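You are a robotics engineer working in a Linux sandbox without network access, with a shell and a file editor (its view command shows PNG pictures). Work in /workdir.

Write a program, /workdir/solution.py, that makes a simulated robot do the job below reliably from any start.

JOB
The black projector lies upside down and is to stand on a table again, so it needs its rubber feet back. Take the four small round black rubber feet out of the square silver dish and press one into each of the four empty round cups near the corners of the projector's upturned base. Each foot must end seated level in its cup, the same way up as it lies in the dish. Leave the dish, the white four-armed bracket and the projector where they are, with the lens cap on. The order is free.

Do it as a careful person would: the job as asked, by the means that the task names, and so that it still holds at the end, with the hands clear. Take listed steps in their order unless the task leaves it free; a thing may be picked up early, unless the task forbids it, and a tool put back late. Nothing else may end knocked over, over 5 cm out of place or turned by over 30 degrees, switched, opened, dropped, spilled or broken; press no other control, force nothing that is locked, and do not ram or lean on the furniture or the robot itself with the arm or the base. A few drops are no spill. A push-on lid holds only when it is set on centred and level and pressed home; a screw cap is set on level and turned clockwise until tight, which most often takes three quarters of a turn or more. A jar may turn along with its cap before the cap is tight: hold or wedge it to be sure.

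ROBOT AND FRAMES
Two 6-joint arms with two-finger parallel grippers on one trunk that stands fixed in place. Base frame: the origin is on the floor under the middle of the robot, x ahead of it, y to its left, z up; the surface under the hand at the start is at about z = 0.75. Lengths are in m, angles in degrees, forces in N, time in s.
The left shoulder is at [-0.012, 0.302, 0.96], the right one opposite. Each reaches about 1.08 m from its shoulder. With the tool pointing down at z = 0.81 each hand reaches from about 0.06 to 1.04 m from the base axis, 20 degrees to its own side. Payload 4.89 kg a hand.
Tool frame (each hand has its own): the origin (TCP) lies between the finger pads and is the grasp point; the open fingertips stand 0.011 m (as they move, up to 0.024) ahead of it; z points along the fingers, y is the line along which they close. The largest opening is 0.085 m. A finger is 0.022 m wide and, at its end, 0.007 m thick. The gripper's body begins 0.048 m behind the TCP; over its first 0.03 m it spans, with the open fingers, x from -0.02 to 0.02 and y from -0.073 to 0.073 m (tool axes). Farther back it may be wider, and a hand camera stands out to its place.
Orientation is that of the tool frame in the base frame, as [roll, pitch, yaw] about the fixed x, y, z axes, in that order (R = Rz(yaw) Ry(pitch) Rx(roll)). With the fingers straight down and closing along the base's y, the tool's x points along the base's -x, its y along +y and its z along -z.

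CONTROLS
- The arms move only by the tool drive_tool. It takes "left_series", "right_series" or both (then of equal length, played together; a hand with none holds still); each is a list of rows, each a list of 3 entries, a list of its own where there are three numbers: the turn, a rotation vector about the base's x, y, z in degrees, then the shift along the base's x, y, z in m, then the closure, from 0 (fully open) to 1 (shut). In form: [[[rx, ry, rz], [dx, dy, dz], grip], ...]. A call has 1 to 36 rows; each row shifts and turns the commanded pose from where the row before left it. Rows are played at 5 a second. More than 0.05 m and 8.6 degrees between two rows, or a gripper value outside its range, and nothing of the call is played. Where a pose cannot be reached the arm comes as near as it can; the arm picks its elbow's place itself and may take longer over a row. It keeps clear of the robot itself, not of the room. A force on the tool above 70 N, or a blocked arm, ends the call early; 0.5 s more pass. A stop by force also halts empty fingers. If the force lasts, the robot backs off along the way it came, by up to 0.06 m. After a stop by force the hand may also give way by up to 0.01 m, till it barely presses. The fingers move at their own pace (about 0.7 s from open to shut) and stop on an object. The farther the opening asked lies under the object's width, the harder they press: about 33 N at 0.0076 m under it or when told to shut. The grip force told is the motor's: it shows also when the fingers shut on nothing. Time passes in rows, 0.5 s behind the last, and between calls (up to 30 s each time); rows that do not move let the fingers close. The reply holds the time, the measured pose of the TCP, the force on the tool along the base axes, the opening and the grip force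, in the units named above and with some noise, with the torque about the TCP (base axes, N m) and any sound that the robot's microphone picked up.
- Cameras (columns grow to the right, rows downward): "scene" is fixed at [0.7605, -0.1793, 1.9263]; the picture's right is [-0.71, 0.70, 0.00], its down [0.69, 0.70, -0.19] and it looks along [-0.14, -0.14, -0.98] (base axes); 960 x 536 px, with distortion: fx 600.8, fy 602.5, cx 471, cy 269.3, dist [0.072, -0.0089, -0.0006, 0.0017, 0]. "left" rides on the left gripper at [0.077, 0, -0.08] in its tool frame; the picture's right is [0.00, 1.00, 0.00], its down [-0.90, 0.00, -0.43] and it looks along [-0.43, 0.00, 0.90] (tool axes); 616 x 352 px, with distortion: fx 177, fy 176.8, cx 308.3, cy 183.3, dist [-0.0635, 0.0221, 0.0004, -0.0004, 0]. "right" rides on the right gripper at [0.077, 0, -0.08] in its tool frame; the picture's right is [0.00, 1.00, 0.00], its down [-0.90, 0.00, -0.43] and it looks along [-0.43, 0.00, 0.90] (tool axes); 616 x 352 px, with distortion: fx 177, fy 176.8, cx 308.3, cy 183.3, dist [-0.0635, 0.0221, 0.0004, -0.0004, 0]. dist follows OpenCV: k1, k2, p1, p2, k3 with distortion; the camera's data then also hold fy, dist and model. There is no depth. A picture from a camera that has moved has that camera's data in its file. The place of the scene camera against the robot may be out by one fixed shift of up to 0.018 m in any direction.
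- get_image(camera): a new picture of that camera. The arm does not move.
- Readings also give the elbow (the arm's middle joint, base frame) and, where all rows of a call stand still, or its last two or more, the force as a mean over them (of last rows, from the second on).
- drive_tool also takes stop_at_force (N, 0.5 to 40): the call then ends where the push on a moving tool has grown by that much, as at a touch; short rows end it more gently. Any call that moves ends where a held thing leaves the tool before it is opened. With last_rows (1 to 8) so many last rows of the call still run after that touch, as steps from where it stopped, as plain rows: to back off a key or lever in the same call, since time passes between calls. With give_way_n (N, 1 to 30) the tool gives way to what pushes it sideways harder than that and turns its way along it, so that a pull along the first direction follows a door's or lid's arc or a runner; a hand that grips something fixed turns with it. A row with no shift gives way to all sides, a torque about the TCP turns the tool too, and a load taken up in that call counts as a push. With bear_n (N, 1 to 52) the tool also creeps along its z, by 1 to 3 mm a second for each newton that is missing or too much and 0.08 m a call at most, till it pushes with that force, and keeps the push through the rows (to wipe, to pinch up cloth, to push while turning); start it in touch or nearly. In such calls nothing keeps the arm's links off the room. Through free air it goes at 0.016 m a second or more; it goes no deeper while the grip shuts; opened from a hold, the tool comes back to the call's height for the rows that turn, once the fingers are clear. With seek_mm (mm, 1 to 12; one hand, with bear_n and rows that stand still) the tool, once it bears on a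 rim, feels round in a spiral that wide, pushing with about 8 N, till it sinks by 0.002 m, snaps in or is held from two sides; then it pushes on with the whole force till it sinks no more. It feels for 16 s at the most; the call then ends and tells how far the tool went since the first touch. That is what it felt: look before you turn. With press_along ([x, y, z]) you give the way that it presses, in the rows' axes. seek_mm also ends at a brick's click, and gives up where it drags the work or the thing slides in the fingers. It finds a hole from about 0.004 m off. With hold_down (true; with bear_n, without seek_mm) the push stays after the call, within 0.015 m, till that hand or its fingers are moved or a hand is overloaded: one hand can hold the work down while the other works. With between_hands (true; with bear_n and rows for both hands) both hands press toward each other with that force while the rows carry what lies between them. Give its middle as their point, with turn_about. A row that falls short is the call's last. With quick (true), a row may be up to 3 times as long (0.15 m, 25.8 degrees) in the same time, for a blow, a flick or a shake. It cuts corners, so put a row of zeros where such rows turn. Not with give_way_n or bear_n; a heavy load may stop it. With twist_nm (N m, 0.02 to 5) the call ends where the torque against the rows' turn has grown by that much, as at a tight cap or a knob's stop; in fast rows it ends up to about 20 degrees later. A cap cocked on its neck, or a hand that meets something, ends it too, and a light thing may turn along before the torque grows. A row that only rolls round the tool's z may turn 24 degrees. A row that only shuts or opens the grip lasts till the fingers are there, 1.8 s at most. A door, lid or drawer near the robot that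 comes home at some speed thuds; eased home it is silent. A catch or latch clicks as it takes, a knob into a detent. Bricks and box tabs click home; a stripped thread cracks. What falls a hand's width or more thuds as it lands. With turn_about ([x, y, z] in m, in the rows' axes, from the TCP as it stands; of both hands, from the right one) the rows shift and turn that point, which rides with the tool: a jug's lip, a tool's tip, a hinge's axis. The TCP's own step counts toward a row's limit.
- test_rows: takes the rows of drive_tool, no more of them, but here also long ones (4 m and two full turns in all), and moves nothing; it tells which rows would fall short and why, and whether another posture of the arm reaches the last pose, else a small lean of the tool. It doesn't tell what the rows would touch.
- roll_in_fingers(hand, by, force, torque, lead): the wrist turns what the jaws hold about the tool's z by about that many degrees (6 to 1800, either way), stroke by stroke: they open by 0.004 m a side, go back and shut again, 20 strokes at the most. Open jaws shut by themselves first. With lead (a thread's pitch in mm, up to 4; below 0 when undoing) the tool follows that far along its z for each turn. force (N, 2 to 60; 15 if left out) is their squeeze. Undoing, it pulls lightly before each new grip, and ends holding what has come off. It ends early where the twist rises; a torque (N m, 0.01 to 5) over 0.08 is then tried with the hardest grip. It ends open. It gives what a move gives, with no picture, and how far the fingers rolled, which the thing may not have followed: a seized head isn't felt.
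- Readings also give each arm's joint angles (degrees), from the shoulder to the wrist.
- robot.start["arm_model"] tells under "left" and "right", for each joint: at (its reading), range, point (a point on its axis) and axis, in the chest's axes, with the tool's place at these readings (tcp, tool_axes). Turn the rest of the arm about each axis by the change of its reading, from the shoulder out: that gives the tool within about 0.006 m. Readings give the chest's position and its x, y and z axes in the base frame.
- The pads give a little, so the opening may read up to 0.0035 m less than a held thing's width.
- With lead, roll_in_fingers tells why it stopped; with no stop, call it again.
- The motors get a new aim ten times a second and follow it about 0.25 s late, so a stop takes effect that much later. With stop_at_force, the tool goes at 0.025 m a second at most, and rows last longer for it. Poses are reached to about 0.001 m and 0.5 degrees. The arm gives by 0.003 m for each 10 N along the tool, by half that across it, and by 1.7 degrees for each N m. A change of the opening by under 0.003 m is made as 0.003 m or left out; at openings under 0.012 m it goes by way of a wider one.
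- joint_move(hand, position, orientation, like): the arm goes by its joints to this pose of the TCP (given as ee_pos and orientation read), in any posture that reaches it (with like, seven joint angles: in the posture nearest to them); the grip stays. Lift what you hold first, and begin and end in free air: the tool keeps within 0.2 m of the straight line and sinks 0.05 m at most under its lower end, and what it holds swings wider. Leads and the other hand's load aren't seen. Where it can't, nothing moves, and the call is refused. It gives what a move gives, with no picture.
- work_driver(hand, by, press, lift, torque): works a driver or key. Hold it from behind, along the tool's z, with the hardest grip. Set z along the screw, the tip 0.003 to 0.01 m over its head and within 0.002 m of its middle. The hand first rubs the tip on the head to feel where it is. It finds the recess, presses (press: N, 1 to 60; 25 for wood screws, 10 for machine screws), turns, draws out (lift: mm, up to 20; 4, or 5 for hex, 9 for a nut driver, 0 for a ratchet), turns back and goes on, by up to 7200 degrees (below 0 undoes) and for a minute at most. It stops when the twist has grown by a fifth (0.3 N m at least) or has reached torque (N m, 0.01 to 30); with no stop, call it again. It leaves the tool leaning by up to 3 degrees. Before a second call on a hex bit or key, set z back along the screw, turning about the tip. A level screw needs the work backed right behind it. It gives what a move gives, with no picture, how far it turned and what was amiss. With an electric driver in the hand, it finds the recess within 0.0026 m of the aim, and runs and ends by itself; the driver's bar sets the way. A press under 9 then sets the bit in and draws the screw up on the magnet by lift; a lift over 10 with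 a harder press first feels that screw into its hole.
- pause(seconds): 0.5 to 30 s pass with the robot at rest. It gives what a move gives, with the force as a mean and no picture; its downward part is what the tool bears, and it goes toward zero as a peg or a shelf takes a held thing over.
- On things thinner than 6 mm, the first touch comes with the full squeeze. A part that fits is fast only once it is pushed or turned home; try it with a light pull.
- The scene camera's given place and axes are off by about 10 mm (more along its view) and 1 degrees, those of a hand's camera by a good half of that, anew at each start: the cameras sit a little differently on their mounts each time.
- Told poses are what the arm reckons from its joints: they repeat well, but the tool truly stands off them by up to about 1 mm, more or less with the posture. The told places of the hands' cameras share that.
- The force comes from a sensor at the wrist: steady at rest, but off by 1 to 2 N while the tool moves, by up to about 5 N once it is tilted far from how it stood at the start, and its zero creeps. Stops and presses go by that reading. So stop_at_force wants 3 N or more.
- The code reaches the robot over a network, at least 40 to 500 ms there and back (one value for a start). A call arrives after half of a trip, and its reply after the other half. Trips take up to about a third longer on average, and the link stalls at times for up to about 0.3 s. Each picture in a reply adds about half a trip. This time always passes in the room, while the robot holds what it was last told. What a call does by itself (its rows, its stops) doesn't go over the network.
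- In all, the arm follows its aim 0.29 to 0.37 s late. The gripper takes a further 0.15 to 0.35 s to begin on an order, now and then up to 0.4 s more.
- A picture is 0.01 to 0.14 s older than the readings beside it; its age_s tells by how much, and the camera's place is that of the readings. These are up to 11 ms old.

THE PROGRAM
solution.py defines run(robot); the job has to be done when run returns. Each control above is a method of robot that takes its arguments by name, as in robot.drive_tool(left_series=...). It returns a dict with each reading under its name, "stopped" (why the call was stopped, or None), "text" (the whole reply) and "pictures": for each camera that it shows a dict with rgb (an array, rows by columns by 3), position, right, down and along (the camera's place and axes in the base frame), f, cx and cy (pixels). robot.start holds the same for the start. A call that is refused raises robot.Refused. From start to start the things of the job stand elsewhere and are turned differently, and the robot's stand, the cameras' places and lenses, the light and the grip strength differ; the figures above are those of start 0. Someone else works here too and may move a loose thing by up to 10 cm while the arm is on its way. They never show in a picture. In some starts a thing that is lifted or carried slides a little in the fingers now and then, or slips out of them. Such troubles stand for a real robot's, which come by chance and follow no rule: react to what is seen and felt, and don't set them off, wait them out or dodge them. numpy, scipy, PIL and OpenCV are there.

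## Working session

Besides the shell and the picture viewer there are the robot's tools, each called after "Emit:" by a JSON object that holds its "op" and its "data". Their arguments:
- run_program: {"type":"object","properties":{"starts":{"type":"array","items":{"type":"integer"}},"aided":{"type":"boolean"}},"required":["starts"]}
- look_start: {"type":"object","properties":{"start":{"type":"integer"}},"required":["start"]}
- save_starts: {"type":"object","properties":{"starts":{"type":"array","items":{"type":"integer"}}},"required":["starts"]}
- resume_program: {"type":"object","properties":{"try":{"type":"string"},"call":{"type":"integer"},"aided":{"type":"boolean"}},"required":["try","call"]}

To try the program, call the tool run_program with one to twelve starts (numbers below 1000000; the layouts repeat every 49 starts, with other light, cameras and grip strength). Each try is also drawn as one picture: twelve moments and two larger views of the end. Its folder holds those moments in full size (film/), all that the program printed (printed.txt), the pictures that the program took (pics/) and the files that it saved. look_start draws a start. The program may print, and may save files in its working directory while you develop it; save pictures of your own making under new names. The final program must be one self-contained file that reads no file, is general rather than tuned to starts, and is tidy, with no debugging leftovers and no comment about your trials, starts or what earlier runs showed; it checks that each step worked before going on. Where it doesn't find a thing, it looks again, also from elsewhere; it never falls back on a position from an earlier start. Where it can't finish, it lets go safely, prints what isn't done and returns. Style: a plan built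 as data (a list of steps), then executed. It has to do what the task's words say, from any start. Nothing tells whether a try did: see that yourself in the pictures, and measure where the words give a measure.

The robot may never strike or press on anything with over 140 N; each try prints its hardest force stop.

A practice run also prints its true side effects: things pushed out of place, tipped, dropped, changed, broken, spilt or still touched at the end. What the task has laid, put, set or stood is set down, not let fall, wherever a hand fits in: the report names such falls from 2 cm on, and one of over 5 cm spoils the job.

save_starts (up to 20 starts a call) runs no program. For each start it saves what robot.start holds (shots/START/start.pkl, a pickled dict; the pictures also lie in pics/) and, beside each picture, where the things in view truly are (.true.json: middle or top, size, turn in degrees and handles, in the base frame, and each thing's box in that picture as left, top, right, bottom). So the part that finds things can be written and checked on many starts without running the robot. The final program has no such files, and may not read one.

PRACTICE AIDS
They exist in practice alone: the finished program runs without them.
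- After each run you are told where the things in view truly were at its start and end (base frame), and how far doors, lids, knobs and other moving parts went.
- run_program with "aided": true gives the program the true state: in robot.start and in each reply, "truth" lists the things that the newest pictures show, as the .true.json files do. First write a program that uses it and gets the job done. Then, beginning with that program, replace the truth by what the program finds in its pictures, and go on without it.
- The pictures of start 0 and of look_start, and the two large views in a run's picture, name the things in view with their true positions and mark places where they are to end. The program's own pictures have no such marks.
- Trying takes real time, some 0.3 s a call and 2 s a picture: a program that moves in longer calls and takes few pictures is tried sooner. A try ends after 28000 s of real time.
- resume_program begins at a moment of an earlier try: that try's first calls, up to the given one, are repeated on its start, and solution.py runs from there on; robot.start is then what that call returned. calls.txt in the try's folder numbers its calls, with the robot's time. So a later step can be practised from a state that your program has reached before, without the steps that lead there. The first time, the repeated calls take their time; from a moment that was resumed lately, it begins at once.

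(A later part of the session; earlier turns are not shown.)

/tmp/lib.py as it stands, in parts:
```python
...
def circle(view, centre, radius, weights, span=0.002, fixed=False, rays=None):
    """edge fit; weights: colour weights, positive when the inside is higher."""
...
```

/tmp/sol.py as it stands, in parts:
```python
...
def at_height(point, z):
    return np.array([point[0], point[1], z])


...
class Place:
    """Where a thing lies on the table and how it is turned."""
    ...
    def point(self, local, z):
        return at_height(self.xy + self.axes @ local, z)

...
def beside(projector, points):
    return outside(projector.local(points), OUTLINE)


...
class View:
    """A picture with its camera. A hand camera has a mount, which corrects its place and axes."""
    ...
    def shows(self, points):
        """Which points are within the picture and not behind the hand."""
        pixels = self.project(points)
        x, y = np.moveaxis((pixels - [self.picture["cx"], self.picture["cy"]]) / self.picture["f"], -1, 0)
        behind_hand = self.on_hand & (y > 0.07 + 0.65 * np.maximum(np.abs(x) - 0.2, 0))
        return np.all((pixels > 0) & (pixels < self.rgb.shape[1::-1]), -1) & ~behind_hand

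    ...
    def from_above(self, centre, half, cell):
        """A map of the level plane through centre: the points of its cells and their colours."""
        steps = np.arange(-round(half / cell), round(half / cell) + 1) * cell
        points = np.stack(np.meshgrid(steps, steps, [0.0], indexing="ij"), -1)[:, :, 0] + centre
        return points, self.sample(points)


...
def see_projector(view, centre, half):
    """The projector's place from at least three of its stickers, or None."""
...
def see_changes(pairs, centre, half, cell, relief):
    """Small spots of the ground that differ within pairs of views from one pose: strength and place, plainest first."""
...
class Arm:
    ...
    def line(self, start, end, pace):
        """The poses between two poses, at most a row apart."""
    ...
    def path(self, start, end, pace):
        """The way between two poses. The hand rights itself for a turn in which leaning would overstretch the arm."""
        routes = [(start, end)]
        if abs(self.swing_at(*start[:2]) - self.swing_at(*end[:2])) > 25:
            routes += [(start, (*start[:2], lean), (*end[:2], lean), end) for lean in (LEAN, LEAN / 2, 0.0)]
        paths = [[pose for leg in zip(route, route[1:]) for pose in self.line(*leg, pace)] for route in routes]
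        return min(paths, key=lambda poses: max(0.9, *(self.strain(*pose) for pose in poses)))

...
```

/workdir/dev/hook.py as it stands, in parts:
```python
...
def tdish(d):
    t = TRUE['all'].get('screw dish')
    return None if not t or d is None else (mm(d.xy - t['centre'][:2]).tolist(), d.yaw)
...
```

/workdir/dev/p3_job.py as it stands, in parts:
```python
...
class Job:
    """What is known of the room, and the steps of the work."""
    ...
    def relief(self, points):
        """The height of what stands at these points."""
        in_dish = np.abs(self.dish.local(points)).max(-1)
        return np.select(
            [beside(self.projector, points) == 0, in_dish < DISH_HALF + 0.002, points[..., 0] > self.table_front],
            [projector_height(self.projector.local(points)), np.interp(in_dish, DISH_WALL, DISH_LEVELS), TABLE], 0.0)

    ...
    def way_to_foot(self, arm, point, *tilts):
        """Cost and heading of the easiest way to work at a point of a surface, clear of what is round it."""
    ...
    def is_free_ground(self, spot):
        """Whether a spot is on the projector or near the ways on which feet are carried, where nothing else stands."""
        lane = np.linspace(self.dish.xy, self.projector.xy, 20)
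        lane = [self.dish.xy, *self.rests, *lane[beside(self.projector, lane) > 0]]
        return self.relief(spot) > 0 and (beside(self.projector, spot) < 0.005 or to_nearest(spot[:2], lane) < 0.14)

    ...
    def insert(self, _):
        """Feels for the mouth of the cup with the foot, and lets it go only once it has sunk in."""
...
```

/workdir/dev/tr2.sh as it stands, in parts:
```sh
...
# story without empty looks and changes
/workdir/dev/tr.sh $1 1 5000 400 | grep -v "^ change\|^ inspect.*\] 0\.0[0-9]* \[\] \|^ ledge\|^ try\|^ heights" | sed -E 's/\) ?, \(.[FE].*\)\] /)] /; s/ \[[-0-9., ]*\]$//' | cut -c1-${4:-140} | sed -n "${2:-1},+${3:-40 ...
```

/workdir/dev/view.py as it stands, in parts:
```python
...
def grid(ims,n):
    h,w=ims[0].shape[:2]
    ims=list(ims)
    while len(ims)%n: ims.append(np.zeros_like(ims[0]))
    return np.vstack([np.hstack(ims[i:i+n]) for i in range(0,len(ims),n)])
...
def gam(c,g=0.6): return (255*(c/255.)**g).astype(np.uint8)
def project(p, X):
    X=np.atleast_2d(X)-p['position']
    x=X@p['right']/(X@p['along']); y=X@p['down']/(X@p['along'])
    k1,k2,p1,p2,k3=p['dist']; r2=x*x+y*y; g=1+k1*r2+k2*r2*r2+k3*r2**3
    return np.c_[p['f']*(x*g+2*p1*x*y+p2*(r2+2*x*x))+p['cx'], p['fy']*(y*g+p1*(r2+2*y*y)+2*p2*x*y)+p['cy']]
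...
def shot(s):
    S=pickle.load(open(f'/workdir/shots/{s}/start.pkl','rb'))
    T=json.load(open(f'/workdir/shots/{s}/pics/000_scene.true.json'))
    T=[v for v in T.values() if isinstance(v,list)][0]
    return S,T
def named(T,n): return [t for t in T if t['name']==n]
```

View /workdir/runs/042_start44/film.png

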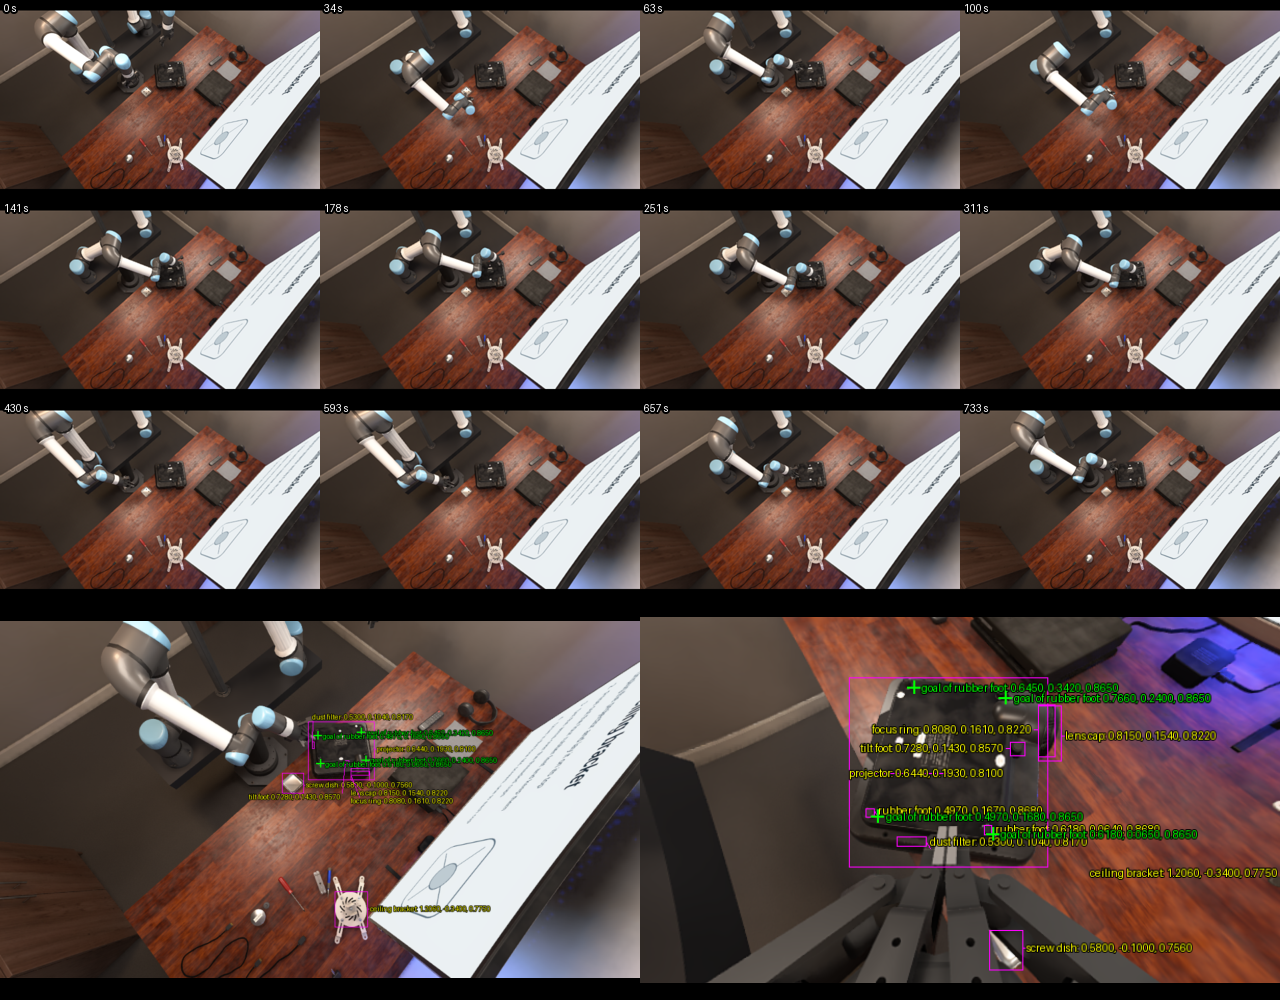

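View /workdir/runs/042_start2001/film.png

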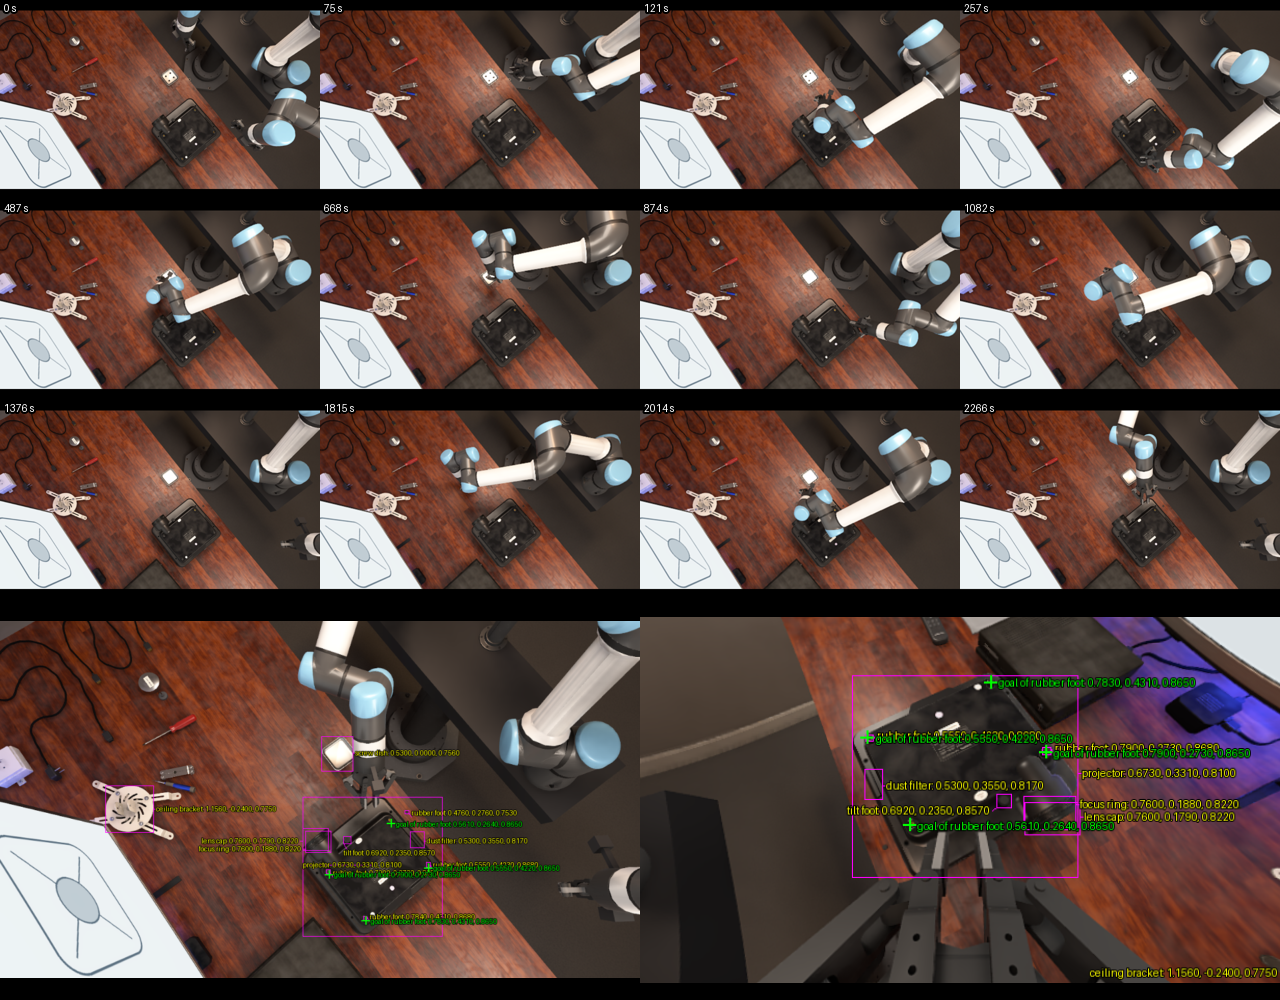

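```bash
cd /workdir; ls runs/042_start44/pics | grep png | tr '\n' ' '; echo; cat runs/042_start44/pics/470_right.json | head -c 900; echo; cat dev/view.py | head -60; tail -3 runs/042_start44/calls.txt
```

```text
000_left.png 000_right.png 000_scene.png 004_scene.png 008_right.png 011_right.png 014_right.png 016_right.png 019_right.png 021_right.png 026_right.png 029_right.png 032_right.png 037_right.png 039_right.png 042_right.png 044_right.png 048_right.png 050_right.png 053_right.png 061_right.png 065_right.png 068_right.png 071_right.png 080_right.png 093_right.png 095_right.png 098_right.png 100_right.png 128_right.png 158_right.png 160_right.png 162_right.png 164_right.png 168_right.png 170_right.png 172_right.png 179_right.png 182_right.png 185_right.png 188_right.png 196_right.png 207_right.png 209_right.png 211_right.png 213_right.png 235_right.png 261_right.png 263_right.png 265_right.png 268_right.png 271_right.png 273_right.png 275_right.png 281_right.png 285_right.png 287_right.png 290_right.png 300_right.png 311_right.png 313_right.png 315_right.png 317_right.png 336_right.png 364_right.png 366_right.png 368_right.png 370_right.png 373_right.png 375_right.png 377_right.png 384_right.png 387_right.png 389_right.png 392_right.png 406_right.png 416_right.png 418_right.png 420_right.png 423_right.png 443_right.png 470_right.png 
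{"position": [0.5675, 0.0634, 1.1104], "right": [0.8496, -0.5275, -0.0004], "down": [-0.5108, -0.8226, -0.2496], "along": [0.1313, 0.2123, -0.9683], "f": 177.0, "cx": 308.3, "cy": 183.3, "fy": 176.8, "dist": [-0.0635, 0.0221, 0.0004, -0.0004, 0], "model": "radial", "age_s": 0.12}
import pickle,sys,cv2,numpy as np
def grid(ims,n):
    h,w=ims[0].shape[:2]
    ims=list(ims)
    while len(ims)%n: ims.append(np.zeros_like(ims[0]))
    return np.vstack([np.hstack(ims[i:i+n]) for i in range(0,len(ims),n)])
def pic(L):
    return list(L['pictures'].values())[0]
def gam(c,g=0.6): return (255*(c/255.)**g).astype(np.uint8)
def project(p, X):
    X=np.atleast_2d(X)-p['position']
    x=X@p['right']/(X@p['along']); y=X@p['down']/(X@p['along'])
    k1,k2,p1,p2,k3=p['dist']; r2=x*x+y*y; g=1+k1*r2+k2*r2*r2+k3*r2**3
    return np.c_[p['f']*(x*g+2*p1*x*y+p2*(r2+2*x*x))+p['cx'], p['fy']*(y*g+p1*(r2+2*y*y)+2*p2*x*y)+p['cy']]
def crop(p,uv,n=48,k=8,g=0.6):
    c=cv2.getRectSubPix(np.ascontiguousarray(p['rgb'][:,:,::-1]),(n,n),(round(uv[0])+.5,round(uv[1])+.5))
    return cv2.resize(gam(c,g),(n*k,n*k),interpolation=cv2.INTER_CUBIC)
import json
def shot(s):
    S=pickle.load(open(f'/workdir/shots/{s}/start.pkl','rb'))
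    T=json.load(open(f'/workdir/shots/{s}/pics/000_scene.true.json'))
    T=[v for v in T.values() if isinstance(v,list)][0]
    return S,T
def named(T,n): return [t for t in T if t['name']==n]
417 730.3 s drive_tool
418 732.0 s drive_tool
419 732.5 s get_image
```

```bash
cd /workdir; cat dev/p2_arm.py; sed -n 328,429p dev/p1_see.py
```

```text
# ---------------------------------------------------------------- moving

CORNER = np.array([-0.011, 0.0, 0.0239])  # the fingertips' lower edge, in the tool frame
LEAN = 40.0
CLEAR_HEIGHT = 0.895
OPEN, AJAR, PINCH, SHUT = 0.78, 0.82, 0.93, 1.0
TOUCH_FORCE = 3.5

# Balls that cover the hand and its camera: x, y, z in the tool frame, and radius.
HAND = np.array([[0, side * y, z, radius] for side in (-1, 1) for y, z, radius in (
    (0.010, 0.012, 0.014), (0.02, -0.01, 0.016), (0.04, -0.025, 0.02), (0.053, -0.055, 0.022), (0.05, -0.075, 0.024))]
    + [[0, 0, z, 0.045] for z in (-0.09, -0.14, -0.19)] + [[0.077, 0, -0.09, 0.035], [0.045, 0, -0.12, 0.03]])
# The ends and the backs of the open fingers and the underside of the hand, in the tool frame from the fingertips' edge.
UNDERSIDE = np.array([[max(along, 0), side * y, min(along, 0)] for along in np.arange(-0.028, 0.022, 0.004)
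                      for side in (-1, 1) for y in (0.006, 0.011, 0.016)]
                     + list(itertools.product([-0.026], (-0.025, 0, 0.025), (-0.08, -0.095, -0.11))))


def attitude(heading, tilt):
    """Tool axes for fingers that point down and, by tilt, toward heading; the camera is on top."""
    ahead, tilt = about_z(heading)[:, 0], np.radians(tilt)
    z = np.sin(tilt) * ahead - np.cos(tilt) * UP
    x = np.cos(tilt) * ahead + np.sin(tilt) * UP
    return np.column_stack([x, np.cross(z, x), z])


class Arm:
    """One arm. Its pose is the place of the fingertips' lower edge, a heading and a tilt.

    Swing is the heading counted from the line out of the arm's base, toward the robot's middle.
    """

    def __init__(self, robot, side):
        self.robot, self.side = robot, side
        self.sign = 1 if side == "right" else -1
        self.base = np.add(robot.start["chest position"], robot.start["arm_model"][side]["point"][0])
        self.reply, self.grip, self.parked = robot.start, OPEN, False
        self.load = None  # where a held foot is: ahead, aside and above the fingertips' edge
        self.way_back = None  # the pose from which a failed move began
        self.mount, self.calibrated = np.zeros(6), False
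        self.checks = 0  # how often the camera's calibration was begun
        self.pale = 255.0  # brighter than this, a foot shows its white side
        self.take_measured_pose()

    @property
    def pose(self):
        return self.point, self.heading, self.tilt

    def reading(self, name):
        return np.array(self.reply[f"{self.side}_{name}"])

    def measured_axes(self):
        return Rotation.from_euler("xyz", self.reading("orientation"), degrees=True).as_matrix()

    def measured(self):
        return self.reading("ee_pos") + self.measured_axes() @ CORNER

    def take_measured_pose(self):
        self.point, self.axes = self.measured(), self.measured_axes()
        self.heading = np.degrees(np.arctan2(self.axes[1, 1], self.axes[0, 1])) + 90
        self.tilt = np.degrees(np.arctan2(self.axes[:, 2] @ about_z(self.heading)[:, 0], -self.axes[2, 2]))

    def bearing(self, point):
        return np.degrees(np.arctan2(point[1] - self.base[1], point[0] - self.base[0]))

    def heading_at(self, point, swing):
        return self.bearing(point) + self.sign * swing

    def swing_at(self, point, heading):
        return (self.sign * (heading - self.bearing(point)) + 30) % 360 - 30

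    def posture(self, point, heading, tilt):
        """Elbow, wrist and roll angles at a pose, and the centres of the three wrist joints."""
        axes = attitude(heading, tilt)
        along = axes[:, 2]
        outer = point - axes @ CORNER - 0.242 * along - self.base
        turn = np.arctan2(outer[1], outer[0]) - self.sign * np.arcsin(min(1, 0.134 / np.hypot(*outer[:2])))
        across = np.array([-np.sin(turn), np.cos(turn), 0.0])
        link = np.cross(along, across)
        link /= np.linalg.norm(link)
        middle = outer - 0.1 * link
        inner = middle - self.sign * 0.134 * across
        elbow = np.arccos(np.clip((inner @ inner - 0.425 ** 2 - 0.392 ** 2) / (2 * 0.425 * 0.392), -1, 1))
        wrist = np.arccos(self.sign * along @ across)
        roll = self.sign * np.arctan2(np.cross(-link, axes[:, 0]) @ along, -link @ axes[:, 0])
        return np.degrees([elbow, wrist, roll]), self.base + np.array([outer, middle, inner])

    def strain(self, point, heading, tilt):
        """Near 0 for an easy pose, over 1 for one at the end of the arm's reach or with its wrist on the table."""
        (elbow, wrist, roll), joints = self.posture(point, heading, tilt)
        return max(((90 - elbow) / 75) ** 3, ((elbow - 90) / 62) ** 3, ((wrist - 90) / 70) ** 4,
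                   2.0 * (not -150 < roll < 171 or joints[:, 2].min() < TABLE + 0.08))

    def clearance(self, point, heading, tilt, projector):
        """How far the hand and the wrist stay from the projector."""
        axes = attitude(heading, tilt)
        centres = np.vstack([point + (HAND[:, :3] - CORNER) @ axes.T, self.posture(point, heading, tilt)[1]])
        radii = np.append(HAND[:, 3], [0.06] * 3)
        above = np.maximum(centres[:, 2] - PROJECTOR_TOP, 0)
        return float(np.min(np.hypot(beside(projector, centres), above) - radii))

    def line(self, start, end, pace):
        """The poses between two poses, at most a row apart."""
        points, _, tilts = zip(start, end)
        swings = [self.swing_at(point, heading) for point, heading, _ in (start, end)]
        turn = abs(swings[1] - swings[0]) + abs(self.bearing(points[1]) - self.bearing(points[0]))
        count = int(np.ceil(max(1, np.linalg.norm(points[1] - points[0]) / pace - 1e-6,
                                np.hypot(turn, tilts[1] - tilts[0]) / min(6.0, 300 * pace))))
        for part in np.arange(1, count + 1) / count:
            point, swing, tilt = (first + part * (last - first) for first, last in (points, swings, tilts))
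            yield point, self.heading_at(point, swing), tilt

    def path(self, start, end, pace):
        """The way between two poses. The hand rights itself for a turn in which leaning would overstretch the arm."""
        routes = [(start, end)]
        if abs(self.swing_at(*start[:2]) - self.swing_at(*end[:2])) > 25:
            routes += [(start, (*start[:2], lean), (*end[:2], lean), end) for lean in (LEAN, LEAN / 2, 0.0)]
        paths = [[pose for leg in zip(route, route[1:]) for pose in self.line(*leg, pace)] for route in routes]
        return min(paths, key=lambda poses: max(0.9, *(self.strain(*pose) for pose in poses)))

    def move(self, point=None, heading=None, tilt=None, grip=None, **options):
        """Goes straight to a pose. What is left out stays as it is."""
        self.grip = self.grip if grip is None else grip
        if self.grip < PINCH:
            self.load = None
        pose = [old if new is None else new for old, new in zip(self.pose, (point, heading, tilt))]
        return self.follow([pose], **options)

    def follow(self, stops, pace=0.04, rest=1, feel=False, yields=False):
        """Goes through poses without a halt. With feel it stops at a touch and tells whether there was one."""
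        if self.strain(*stops[-1]) > 1.6 and not feel:
            raise Trouble(f"the {self.side} arm does not reach that far")
        start, poses = self.point, []
        self.way_back, self.parked = self.pose, False
        for first, last in zip([self.pose, *stops], stops):
            poses += self.path(first, last, pace)
        poses += poses[-1:] * rest
        for first in range(0, len(poses), 36):
            rows = []
            for there, self.heading, self.tilt in poses[first:first + 36]:
                axes = attitude(self.heading, self.tilt)
                rows.append([Rotation.from_matrix(axes @ self.axes.T).as_rotvec(degrees=True).round(6).tolist(),
                             (there - self.point - (axes - self.axes) @ CORNER).round(8).tolist(), self.grip])
                self.point, self.axes = there, axes
            if self.play(rows, feel, yields):
                way = (self.point - start) / np.linalg.norm(self.point - start)
                self.point = start + way * ((self.measured() - start) @ way)
                break
        else:
            feel = False
        self.way_back = None
        return feel

    def play(self, rows, feel, yields):
        """Plays rows and checks that they went well. Tells whether they ended at a touch."""
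        try:
            self.reply = self.robot.drive_tool(**{f"{self.side}_series": rows},
                                               **({"stop_at_force": TOUCH_FORCE} if feel else {}))
            fault = self.reply["stopped"]
        except self.robot.Refused as refusal:
            fault = str(refusal)
        if self.load is not None and not self.holds_foot():
            self.load, self.way_back, fault = None, None, "the foot slipped out of the fingers"
        elif feel and fault and "asked" in fault:
            return True
        elif not (fault or yields) and np.linalg.norm(self.measured() - self.point) > 0.008:
            fault = "it fell short of its aim"
        if fault:
            dbg('STOP', self.reply['stopped'], mm(self.measured() - self.point), self.reading('width'))  #dbg
            self.take_measured_pose()
            raise Trouble(f"{self.side} arm: {fault}")
        return False

    def shift(self, ahead=0.0, aside=0.0, up=0.0, **options):
        return self.move(self.point + about_z(self.heading) @ [ahead, aside, up], **options)

    def eased(self, point, heading, tilt):
        """A pose with its tilt lessened as far as the arm's reach calls for."""
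        poses = [(point, heading, lean) for lean in np.linspace(tilt, 0, 9)]
        return min(poses, key=lambda pose: max(1.0, self.strain(*pose)))

    def rise(self, height=CLEAR_HEIGHT, rest=0, **options):
        if self.point[2] < height - 0.001:
            pose = at_height(self.point, height), self.heading, self.tilt
            self.move(*(self.eased(*pose) if self.load is None else pose), rest=rest, **options)

    def travel(self, point, heading, tilt):
        """Goes to a pose by way of a height that clears everything on the table."""
        self.rise()
        if point[2] < CLEAR_HEIGHT:
            self.move(*self.eased(at_height(point, CLEAR_HEIGHT), heading, tilt), rest=0)
        self.move(point, heading, tilt, pace=0.02 if point[2] < CLEAR_HEIGHT else 0.04)

    def settle(self, goal, within=(0.00045, 0.00045, 0.0003)):
        """Comes down on a point again and again until the hand really stands there."""
        aim = np.array(goal, float)
        for gain in (1.0, 0.6, 0.6, *[0.4] * 7):
            self.move(aim + 0.003 * UP, rest=0)
            self.move(aim)
            miss = goal - self.measured()
            if np.all(np.abs(miss) < within):
                return
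            aim = aim + gain * miss
        dbg('  unsettled', mm(miss))  #dbg

    def touch(self, depth):
        """Feels its way down. Gives the point of the touch."""
        if not self.shift(up=-depth, pace=0.001, rest=0, feel=True):
            raise Trouble("nothing was under the fingers")
        return self.measured()

    def bear_down(self, force):
        """From a touch, pushes straight down with a force and comes up again."""
        top, idle = self.point, self.reading("ft_force")[2] - TOUCH_FORCE / 2
        felt = 0.0
        while felt < force - 3 and top[2] - self.point[2] < 0.04:
            self.shift(up=-np.clip((force - felt) / 2800, 0.0015, 0.01), pace=0.003, rest=2, yields=True)
            felt = self.reading("ft_force")[2] - idle
        dbg('  pressed', round(felt, 1), self.reading('ft_force'))  #dbg
        self.move(top + 0.004 * UP, pace=0.01)

    def release(self, grip=OPEN):
        self.move(grip=grip, rest=2)
        self.shift(up=0.014, pace=0.005, rest=0)

    def look(self):
        return View(self.robot.get_image(camera=self.side)["pictures"][self.side], self.mount)

    def holds_foot(self):
        return 0.0075 < self.reading("width") < 0.012

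    def park(self):
        if not self.parked:
            rest = np.array([0.42, -0.6 * self.sign, 1.12])
            self.rise(1.0)
            self.move(rest, self.heading_at(rest, 150), 0.0)
            self.parked = True


def see_flat_feet(views, centre, half, relief, projector, cell=0.0005):
    """Discs of a foot's size on which two views agree: the score and the centre of each."""
    ground = relief(views[0].from_above(centre, half, cell)[0])
    levels = floor_under(ground)
    for floor in np.unique(levels):
        scores = []
        for view in views:
            points, outline, blank = foot_likeness(view, at_height(centre, floor + 0.004), half, cell)
            on_print = outside(projector.local(points), PRINT) == 0
            scores.append(np.where(on_print, np.maximum(outline - 0.1, blank), outline))
        score = (np.sum(scores, 0) + np.min(scores, 0)) / 3 * ((levels == floor) & (np.abs(ground - floor) < 0.006))
        best = peaks(score, 0.004 / cell, 0.3)
        for value, point, z in zip(score[best], points[best], ground[best]):
            yield value, at_height(point, z + FOOT_HEIGHT / 2), None


def silhouette(view, floor, axis):
    """The near face and the side of a foot on its edge, as they show in a millimetre map of the ground."""
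    centre = floor + FOOT_RADIUS * UP
    axis = axis if axis @ (view.position - centre) > 0 else -axis
    turns = np.radians(range(0, 360, 15))
    rim = FOOT_RADIUS * np.column_stack([np.cos(turns), np.sin(turns)]) @ null_space([axis]).T
    rays = centre + np.vstack([rim + axis * FOOT_HEIGHT / 2, rim - axis * FOOT_HEIGHT / 2]) - view.position
    outline = (view.position - floor + rays * (floor[2] - view.position[2]) / rays[:, 2:])[:, 1::-1]
    face, whole = (cv2.fillConvexPoly(np.zeros((165, 165)), cv2.convexHull(np.int32(corners / 0.0002 + 82.5)), 1)
                   for corners in (outline[:len(rim)], outline))
    return [cv2.GaussianBlur(part, (0, 0), 4)[2::5, 2::5] for part in (face, whole - face)]


def ground_map(view, floor, half, relief):
    """A millimetre map of level ground: its points, its tints (which shadows change little), and where it shows."""
    points, colours = view.from_above(floor, half, 0.001)
    rays = (view.position - points) / (view.position - points)[..., 2:]
    ground = view.shows(points) & (np.abs(relief(points) - floor[2]) < 0.002)
    for up in (0.005, 0.01, 0.05, 0.09):
        ground &= relief(points + rays * up) < floor[2] + up + 0.001
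    light = lightness(colours.astype(float))
    return points, light - 0.7 * light.mean(2, keepdims=True), ground.astype(float)


def fit_foot_on_edge(views, floor, relief):
    """The score, place and axis of the foot on its edge that best explains the tints near a point of plain ground."""
    scores = []
    for view in views:
        points, tints, ground = ground_map(view, floor, 0.022, relief)
        patches = np.lib.stride_tricks.sliding_window_view(np.dstack([tints, ground]), (33, 33), (0, 1))
        for axis in EDGE_AXES if ground[16:-16, 16:-16].mean() > 0.5 else ():
            face, side = silhouette(view, floor, axis)
            window = cv2.dilate(face + side, disc(7)) > 0.5
            seen, shown = np.split(patches[..., window], [3], axis=2)
            model = np.array([face[window], side[window]])
            seen, model = ((values - (values * shown).sum(-1, keepdims=True) / (shown.sum(-1, keepdims=True) + 1e-6))
                           * shown for values in (seen, model))
            overlap = model @ seen.swapaxes(2, 3)
            explained = overlap * np.linalg.solve(model @ model.swapaxes(2, 3) + 0.1 * np.eye(2), overlap)
            scores.append(explained.sum((2, 3)) / (np.square(seen).sum((2, 3)) + 0.002 * window.sum())
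                          * np.minimum(1, shown.mean((2, 3)) / 0.8) ** 2)
    if not scores:
        return 0.0, floor, EDGE_AXES[0]
    score = np.reshape(scores, (-1, len(EDGE_AXES), 13, 13)).mean(0)
    axis, row, column = np.unravel_index(score.argmax(), score.shape)
    return score.max(), points[16 + row, 16 + column] + FOOT_HEIGHT / 2 * UP, EDGE_AXES[axis]


def see_feet_on_edge(views, centre, half, relief, floors):
    """What may be feet that stand on their edge on one of these floors."""
    for z, view in itertools.product(floors, views):
        points, tints, ground = ground_map(view, at_height(centre, z), half + 0.008, relief)
        spot, round_it = (cv2.GaussianBlur(tints * ground[..., None], (0, 0), blur)
                          / (cv2.GaussianBlur(ground, (0, 0), blur)[..., None] + 1e-6) for blur in (2.5, 8))
        mark = np.linalg.norm(spot - round_it, axis=2) * cv2.erode(ground, disc(4))
        best = peaks(mark, 8, 0.03)
        for point in points[best][np.argsort(-mark[best])][:5]:
            yield fit_foot_on_edge(views, point, relief)


def in_sight(view, points, relief):
    """Which points just over the ground show in a view, with that ground right behind them."""
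    rays = (view.position - points) / (view.position - points)[..., 2:]
    clear = [relief(points + rays * up) < points[..., 2] + up + 0.001 for up in (0.004, 0.008, 0.05, 0.09)]
    return view.shows(points) & np.all(clear, 0) & (relief(points - rays * 0.006) > points[..., 2] - 0.005)


def see_changes(pairs, centre, half, cell, relief):
    """Small spots of the ground that differ within pairs of views from one pose: strength and place, plainest first."""
    points = pairs[0][0].from_above(centre, half, cell)[0]
    points[..., 2] = relief(points) + FOOT_HEIGHT / 2
    total, count = np.zeros((2, *points.shape[:2]))
    for pair in pairs:
        shown = in_sight(pair[1], points, relief) & (TABLE < points[..., 2]) & (points[..., 2] < PROJECTOR_TOP)
        old, new = (cv2.GaussianBlur(lightness(view.sample(points)).mean(2), (0, 0), 0.0013 / cell) for view in pair)
        if shown.any():
            new = np.interp(new, *(np.percentile(light[shown], range(0, 101, 5)) for light in (new, old)))
        high, low = cv2.dilate(old, disc(3)), cv2.erode(old, disc(3))
        change = cv2.morphologyEx(np.abs(new - np.clip(new, low, high)), cv2.MORPH_TOPHAT, disc(0.02 / cell))
        change /= 0.02 + 0.15 * cv2.dilate(high - low, disc(0.005 / cell))
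        total, count = total + shown * cv2.dilate(np.sqrt(change), disc(0.004 / cell)), count + shown
    strength = cv2.GaussianBlur(total / np.sqrt(np.maximum(count, 1)), (0, 0), 0.002 / cell)
    best = peaks(strength, 0.012 / cell, 1.0)
    return sorted(zip(strength[best], points[best]), key=lambda spot: -spot[0])
```

```bash
cd /workdir; cat > dev/crops.py <<'E'
import sys,json,glob,os,cv2,numpy as np
sys.path.insert(0,'/workdir/dev')
from view import *
def load(f):
    p=json.load(open(f[:-4]+'.json'))
    for k in ('position','right','down','along'): p[k]=np.array(p[k])
    p['file']=f; p['n']=int(os.path.basename(f).split('_')[0]); return p
def rgb(p):
    p['rgb']=cv2.imread(p['file'])[:,:,::-1]; return p
def allpics(run,cam='*'):
    return sorted((load(f) for f in glob.glob(f'/workdir/runs/{run}/pics/*_{cam}.png') if os.path.exists(f[:-4]+'.json')),key=lambda p:p['n'])
def tile(p,X,size=0.03,px=200,g=0.55):
    uv=project(p,np.array(X))[0]; d=np.linalg.norm(np.array(X)-p['position'])
    n=max(8,int(size*p['f']/d)//2*2)
    c=cv2.getRectSubPix(np.ascontiguousarray(rgb(p)['rgb'][:,:,::-1]),(n,n),(float(uv[0]),float(uv[1])))
    c=cv2.resize(gam(c,g),(px,px),interpolation=cv2.INTER_CUBIC)
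    cv2.putText(c,f"{p['n']} {d:.2f}",(3,14),0,0.45,(0,255,255),1); return c
def sees(p,X):
    X=np.array(X); uv=project(p,X)[0]
    w,h=(960,536) if p['f']>400 else (616,352)
    return (X-p['position'])@p['along']>0.02 and 10<uv[0]<w-10 and 10<uv[1]<h-10 and (p['f']>400 or (uv[1]-p['cy'])/p['f']<0.07+0.65*max(abs(uv[0]-p['cx'])/p['f']-0.2,0))
E
python3 - <<'E'
import sys; sys.path.insert(0,'/workdir/dev')
from crops import *
P=allpics('042_start44','right')
rows=[]
for X in ([0.645,0.342,0.868],[0.766,0.24,0.868],[0.497,0.168,0.868],[0.618,0.065,0.868]):
    c=[p for p in P if sees(p,X)]
    near=[p for p in c if np.linalg.norm(p['position']-X)<0.16]
    print([(p['n'],round(float(np.linalg.norm(p['position']-X)),2)) for p in near])
    last=near[-1]['n']
    later=sorted([p for p in c if p['n']>last],key=lambda p:np.linalg.norm(p['position']-X))[:4]
    t=[tile(p,X,0.04) for p in [near[0],near[-1]]+later]
    t+= [np.zeros_like(t[0])]*(6-len(t)); rows+=t
cv2.imwrite('/tmp/c44.png',grid(rows,6))
P=allpics('042_start2001','scene'); X=[0.476,0.276,0.753]
print([p['n'] for p in P])
t=[tile(p,X,0.2,200,0.7) for p in P]
L=[p for p in allpics('042_start2001','left') if sees(p,X)]
print(len(L),[(p['n'],round(float(np.linalg.norm(p['position']-X)),2)) for p in L if np.linalg.norm(p['position']-X)<0.3])
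t+=[tile(p,X,0.1,200,0.7) for p in L if np.linalg.norm(p['position']-X)<0.3][:30-len(t)]
cv2.imwrite('/tmp/c2001.png',grid(t,6))
E
```

```text
[(48, 0.15), (50, 0.15), (93, 0.15), (95, 0.15), (100, 0.15)]
[(168, 0.15), (170, 0.15), (207, 0.15), (209, 0.15), (211, 0.15), (213, 0.15), (235, 0.15)]
[(271, 0.15), (273, 0.15), (275, 0.15), (311, 0.15), (313, 0.15), (315, 0.15), (317, 0.15), (336, 0.15)]
[(373, 0.15), (375, 0.15), (416, 0.15), (418, 0.15), (420, 0.15), (443, 0.15)]
[0, 4, 538, 795, 989, 1229, 1476]
265 [(119, 0.24), (121, 0.23), (124, 0.27), (126, 0.26), (466, 0.28), (468, 0.28), (471, 0.28), (484, 0.29), (495, 0.27), (508, 0.27), (510, 0.26), (528, 0.29), (609, 0.29), (628, 0.28), (636, 0.27), (640, 0.28), (755, 0.27), (770, 0.27), (772, 0.26), (860, 0.29), (889, 0.27), (893, 0.27), (895, 0.3), (897, 0.28), (964, 0.27), (966, 0.26), (1054, 0.29), (1178, 0.28), (1198, 0.28), (1204, 0.27), (1206, 0.26), (1300, 0.29), (1325, 0.28), (1327, 0.28), (1329, 0.27), (1399, 0.27), (1403, 0.3), (1438, 0.28), (1444, 0.27), (1446, 0.26), (1534, 0.29), (1561, 0.29), (1568, 0.28), (1570, 0.29), (1572, 0.28), (1582, 0.29)]
```

View /tmp/c44.png

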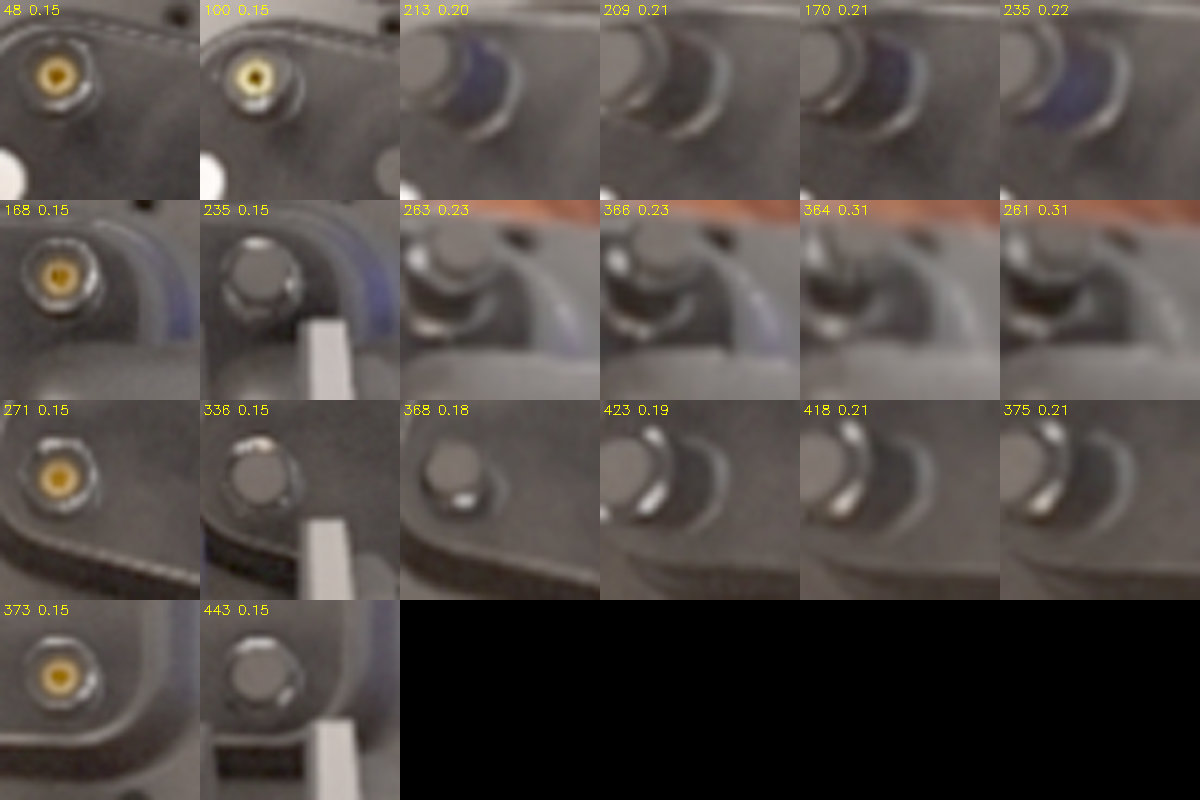

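View /tmp/c2001.png

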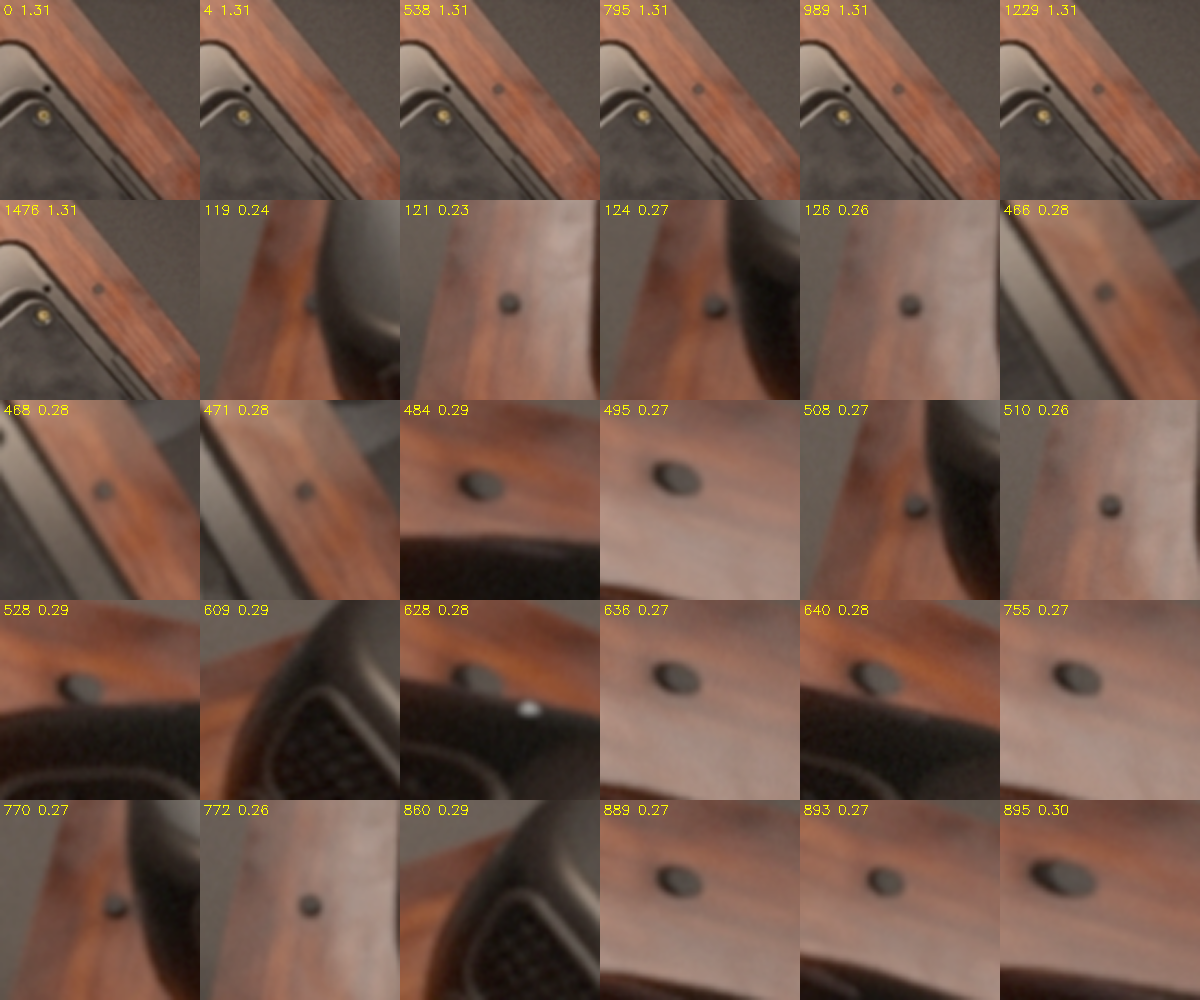

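```bash
cd /workdir; cat > /tmp/chk.py <<'E'
import sys,pickle; sys.path.insert(0,'/workdir/dev'); sys.path.insert(0,'/workdir')
from crops import *
import importlib, solution as S
class R: 
    start=pickle.load(open('/workdir/shots/0/start.pkl','rb'))
job=S.Job(R); job.dish=S.Place((0.53,0),0); job.projector=S.Place((0.673,0.331),2); job.table_front=0.465
X=np.array([0.476,0.276,0.7525]); job.arm=job.arms[1]
print('free',job.is_free_ground(X),'relief',job.relief(X),'beside',S.beside(job.projector,X))
for arm in job.arms:
  for t in (40,58,20,5): print(arm.side,t,np.round(job.way_to_foot(arm,S.at_height(X,.75),t),2))
  print('look',np.round(job.way_to_foot(arm,S.at_height(X,.78),40),2))
P=allpics('042_start2001','scene')
pair=[S.View(rgb(p)) for p in (P[1],P[2])]
seen=S.see_projector(pair[1],*S.WHOLE_TABLE); print(seen.xy)
for v in pair: v.position[:2]+=job.projector.xy-seen.xy
for s,p in S.see_changes([pair],job.projector.point((0,0),S.BASE),0.45,0.0015,job.relief)[:8]: print(round(s,2),p.round(3),job.is_free_ground(p))
# map of the table relative to the dish, median over the saved starts
maps=[]
for s in range(40):
    St,T=shot(s); d=named(T,'screw dish')[0]; xy=np.array(d.get('middle',d.get('top')))[:2]
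    v=S.View(St['pictures']['scene']); pts,c=v.from_above(S.at_height(xy+[0.3,0.05],0.76),0.8,0.002)
    c[~v.shows(pts)]=np.nan; maps.append(c[170:660].astype(np.float16))
m=np.nan_to_num(np.nanmedian(np.array(maps),0).astype(np.float32)); m=np.clip(m,0,255).astype(np.uint8)[::-1,::-1,::-1].copy()
m=gam(m,0.7)
def px(x,y): return int((0.85-y)/0.002), int(m.shape[0]-1-((x+0.5)/0.002-170))
for s in range(40):
    St,T=shot(s); d=np.array(named(T,'screw dish')[0]['middle'])[:2]; p=named(T,'projector')[0]
    cv2.circle(m,px(*(np.array(p['middle'][:2])-d)),2,(0,255,255),-1)
for x in np.arange(0,0.8,0.1): cv2.putText(m,'%.1f'%x,(0,px(x,0)[1]),0,0.35,(255,255,255),1); cv2.line(m,(20,px(x,0)[1]),(30,px(x,0)[1]),(255,255,255))
for y in np.arange(-0.7,0.85,0.1): cv2.putText(m,'%.1f'%y,(px(0,y)[0]-8,m.shape[0]-3),0,0.35,(255,255,255),1)
cv2.imwrite('/tmp/map.png',cv2.resize(m,None,fx=1.6,fy=1.6))
E
python3 /tmp/chk.py 2>&1 | grep -v Warn
```

```text
free False relief 0.75 beside 0.046799465241399496
right 40 [  0.67 339.14]
right 58 [  0.71 329.14]
right 20 [11.96 71.14]
right 5 [12.2  79.14]
look [  0.44 339.14]
left 40 [  2.09 -49.08]
left 58 [   1.49 -299.08]
left 20 [  12.32 -299.08]
left 5 [  12.4  -159.08]
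look [  2.08 -49.08]
[0.66693401 0.32362893]
3.43 [0.48  0.274 0.752] False
2.95 [ 0.55  -0.019  0.756] True
2.91 [0.55  0.018 0.756] True
2.82 [0.514 0.016 0.756] True
2.8 [ 0.514 -0.02   0.756] True
1.89 [0.691 0.355 0.861] True
1.85 [0.663 0.355 0.861] True
1.66 [0.829 0.348 0.752] True
Traceback (most recent call last):
  File "/tmp/chk.py", line 20, in <module>
    St,T=shot(s); d=named(T,'screw dish')[0]; xy=np.array(d.get('middle',d.get('top')))[:2]
                                                 ~~~~~~~~~~~~~~~~~~~~~~~~~~~~~~~~~~~~~~^^^^
IndexError: too many indices for array: array is 0-dimensional, but 1 were indexed
```

View /tmp/map.png

```text
The path /tmp/map.png does not exist. Please provide a valid path.
```

```bash
cd /workdir; python3 - <<'E'
import sys; sys.path.insert(0,'dev')
from view import *
S,T=shot(0); print(named(T,'screw dish')[0])
E
```

```text
{'name': 'screw dish', 'centre': [0.53, -0.1, 0.756], 'size': [0.09, 0.09, 0.012], 'yaw': -90.0, 'tilt': 0, 'foot_top_z': [0.75, 0.762], 'box': [542, 301, 601, 360]}
```

```bash
cd /workdir; sed -i "s/d.get('middle',d.get('top'))/d['centre']/; s/\['middle'\]/['centre']/g" /tmp/chk.py; python3 /tmp/chk.py 2>&1 | grep -v Warn | tail -3
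```

```text
1.89 [0.691 0.355 0.861] True
1.85 [0.663 0.355 0.861] True
1.66 [0.829 0.348 0.752] True
```

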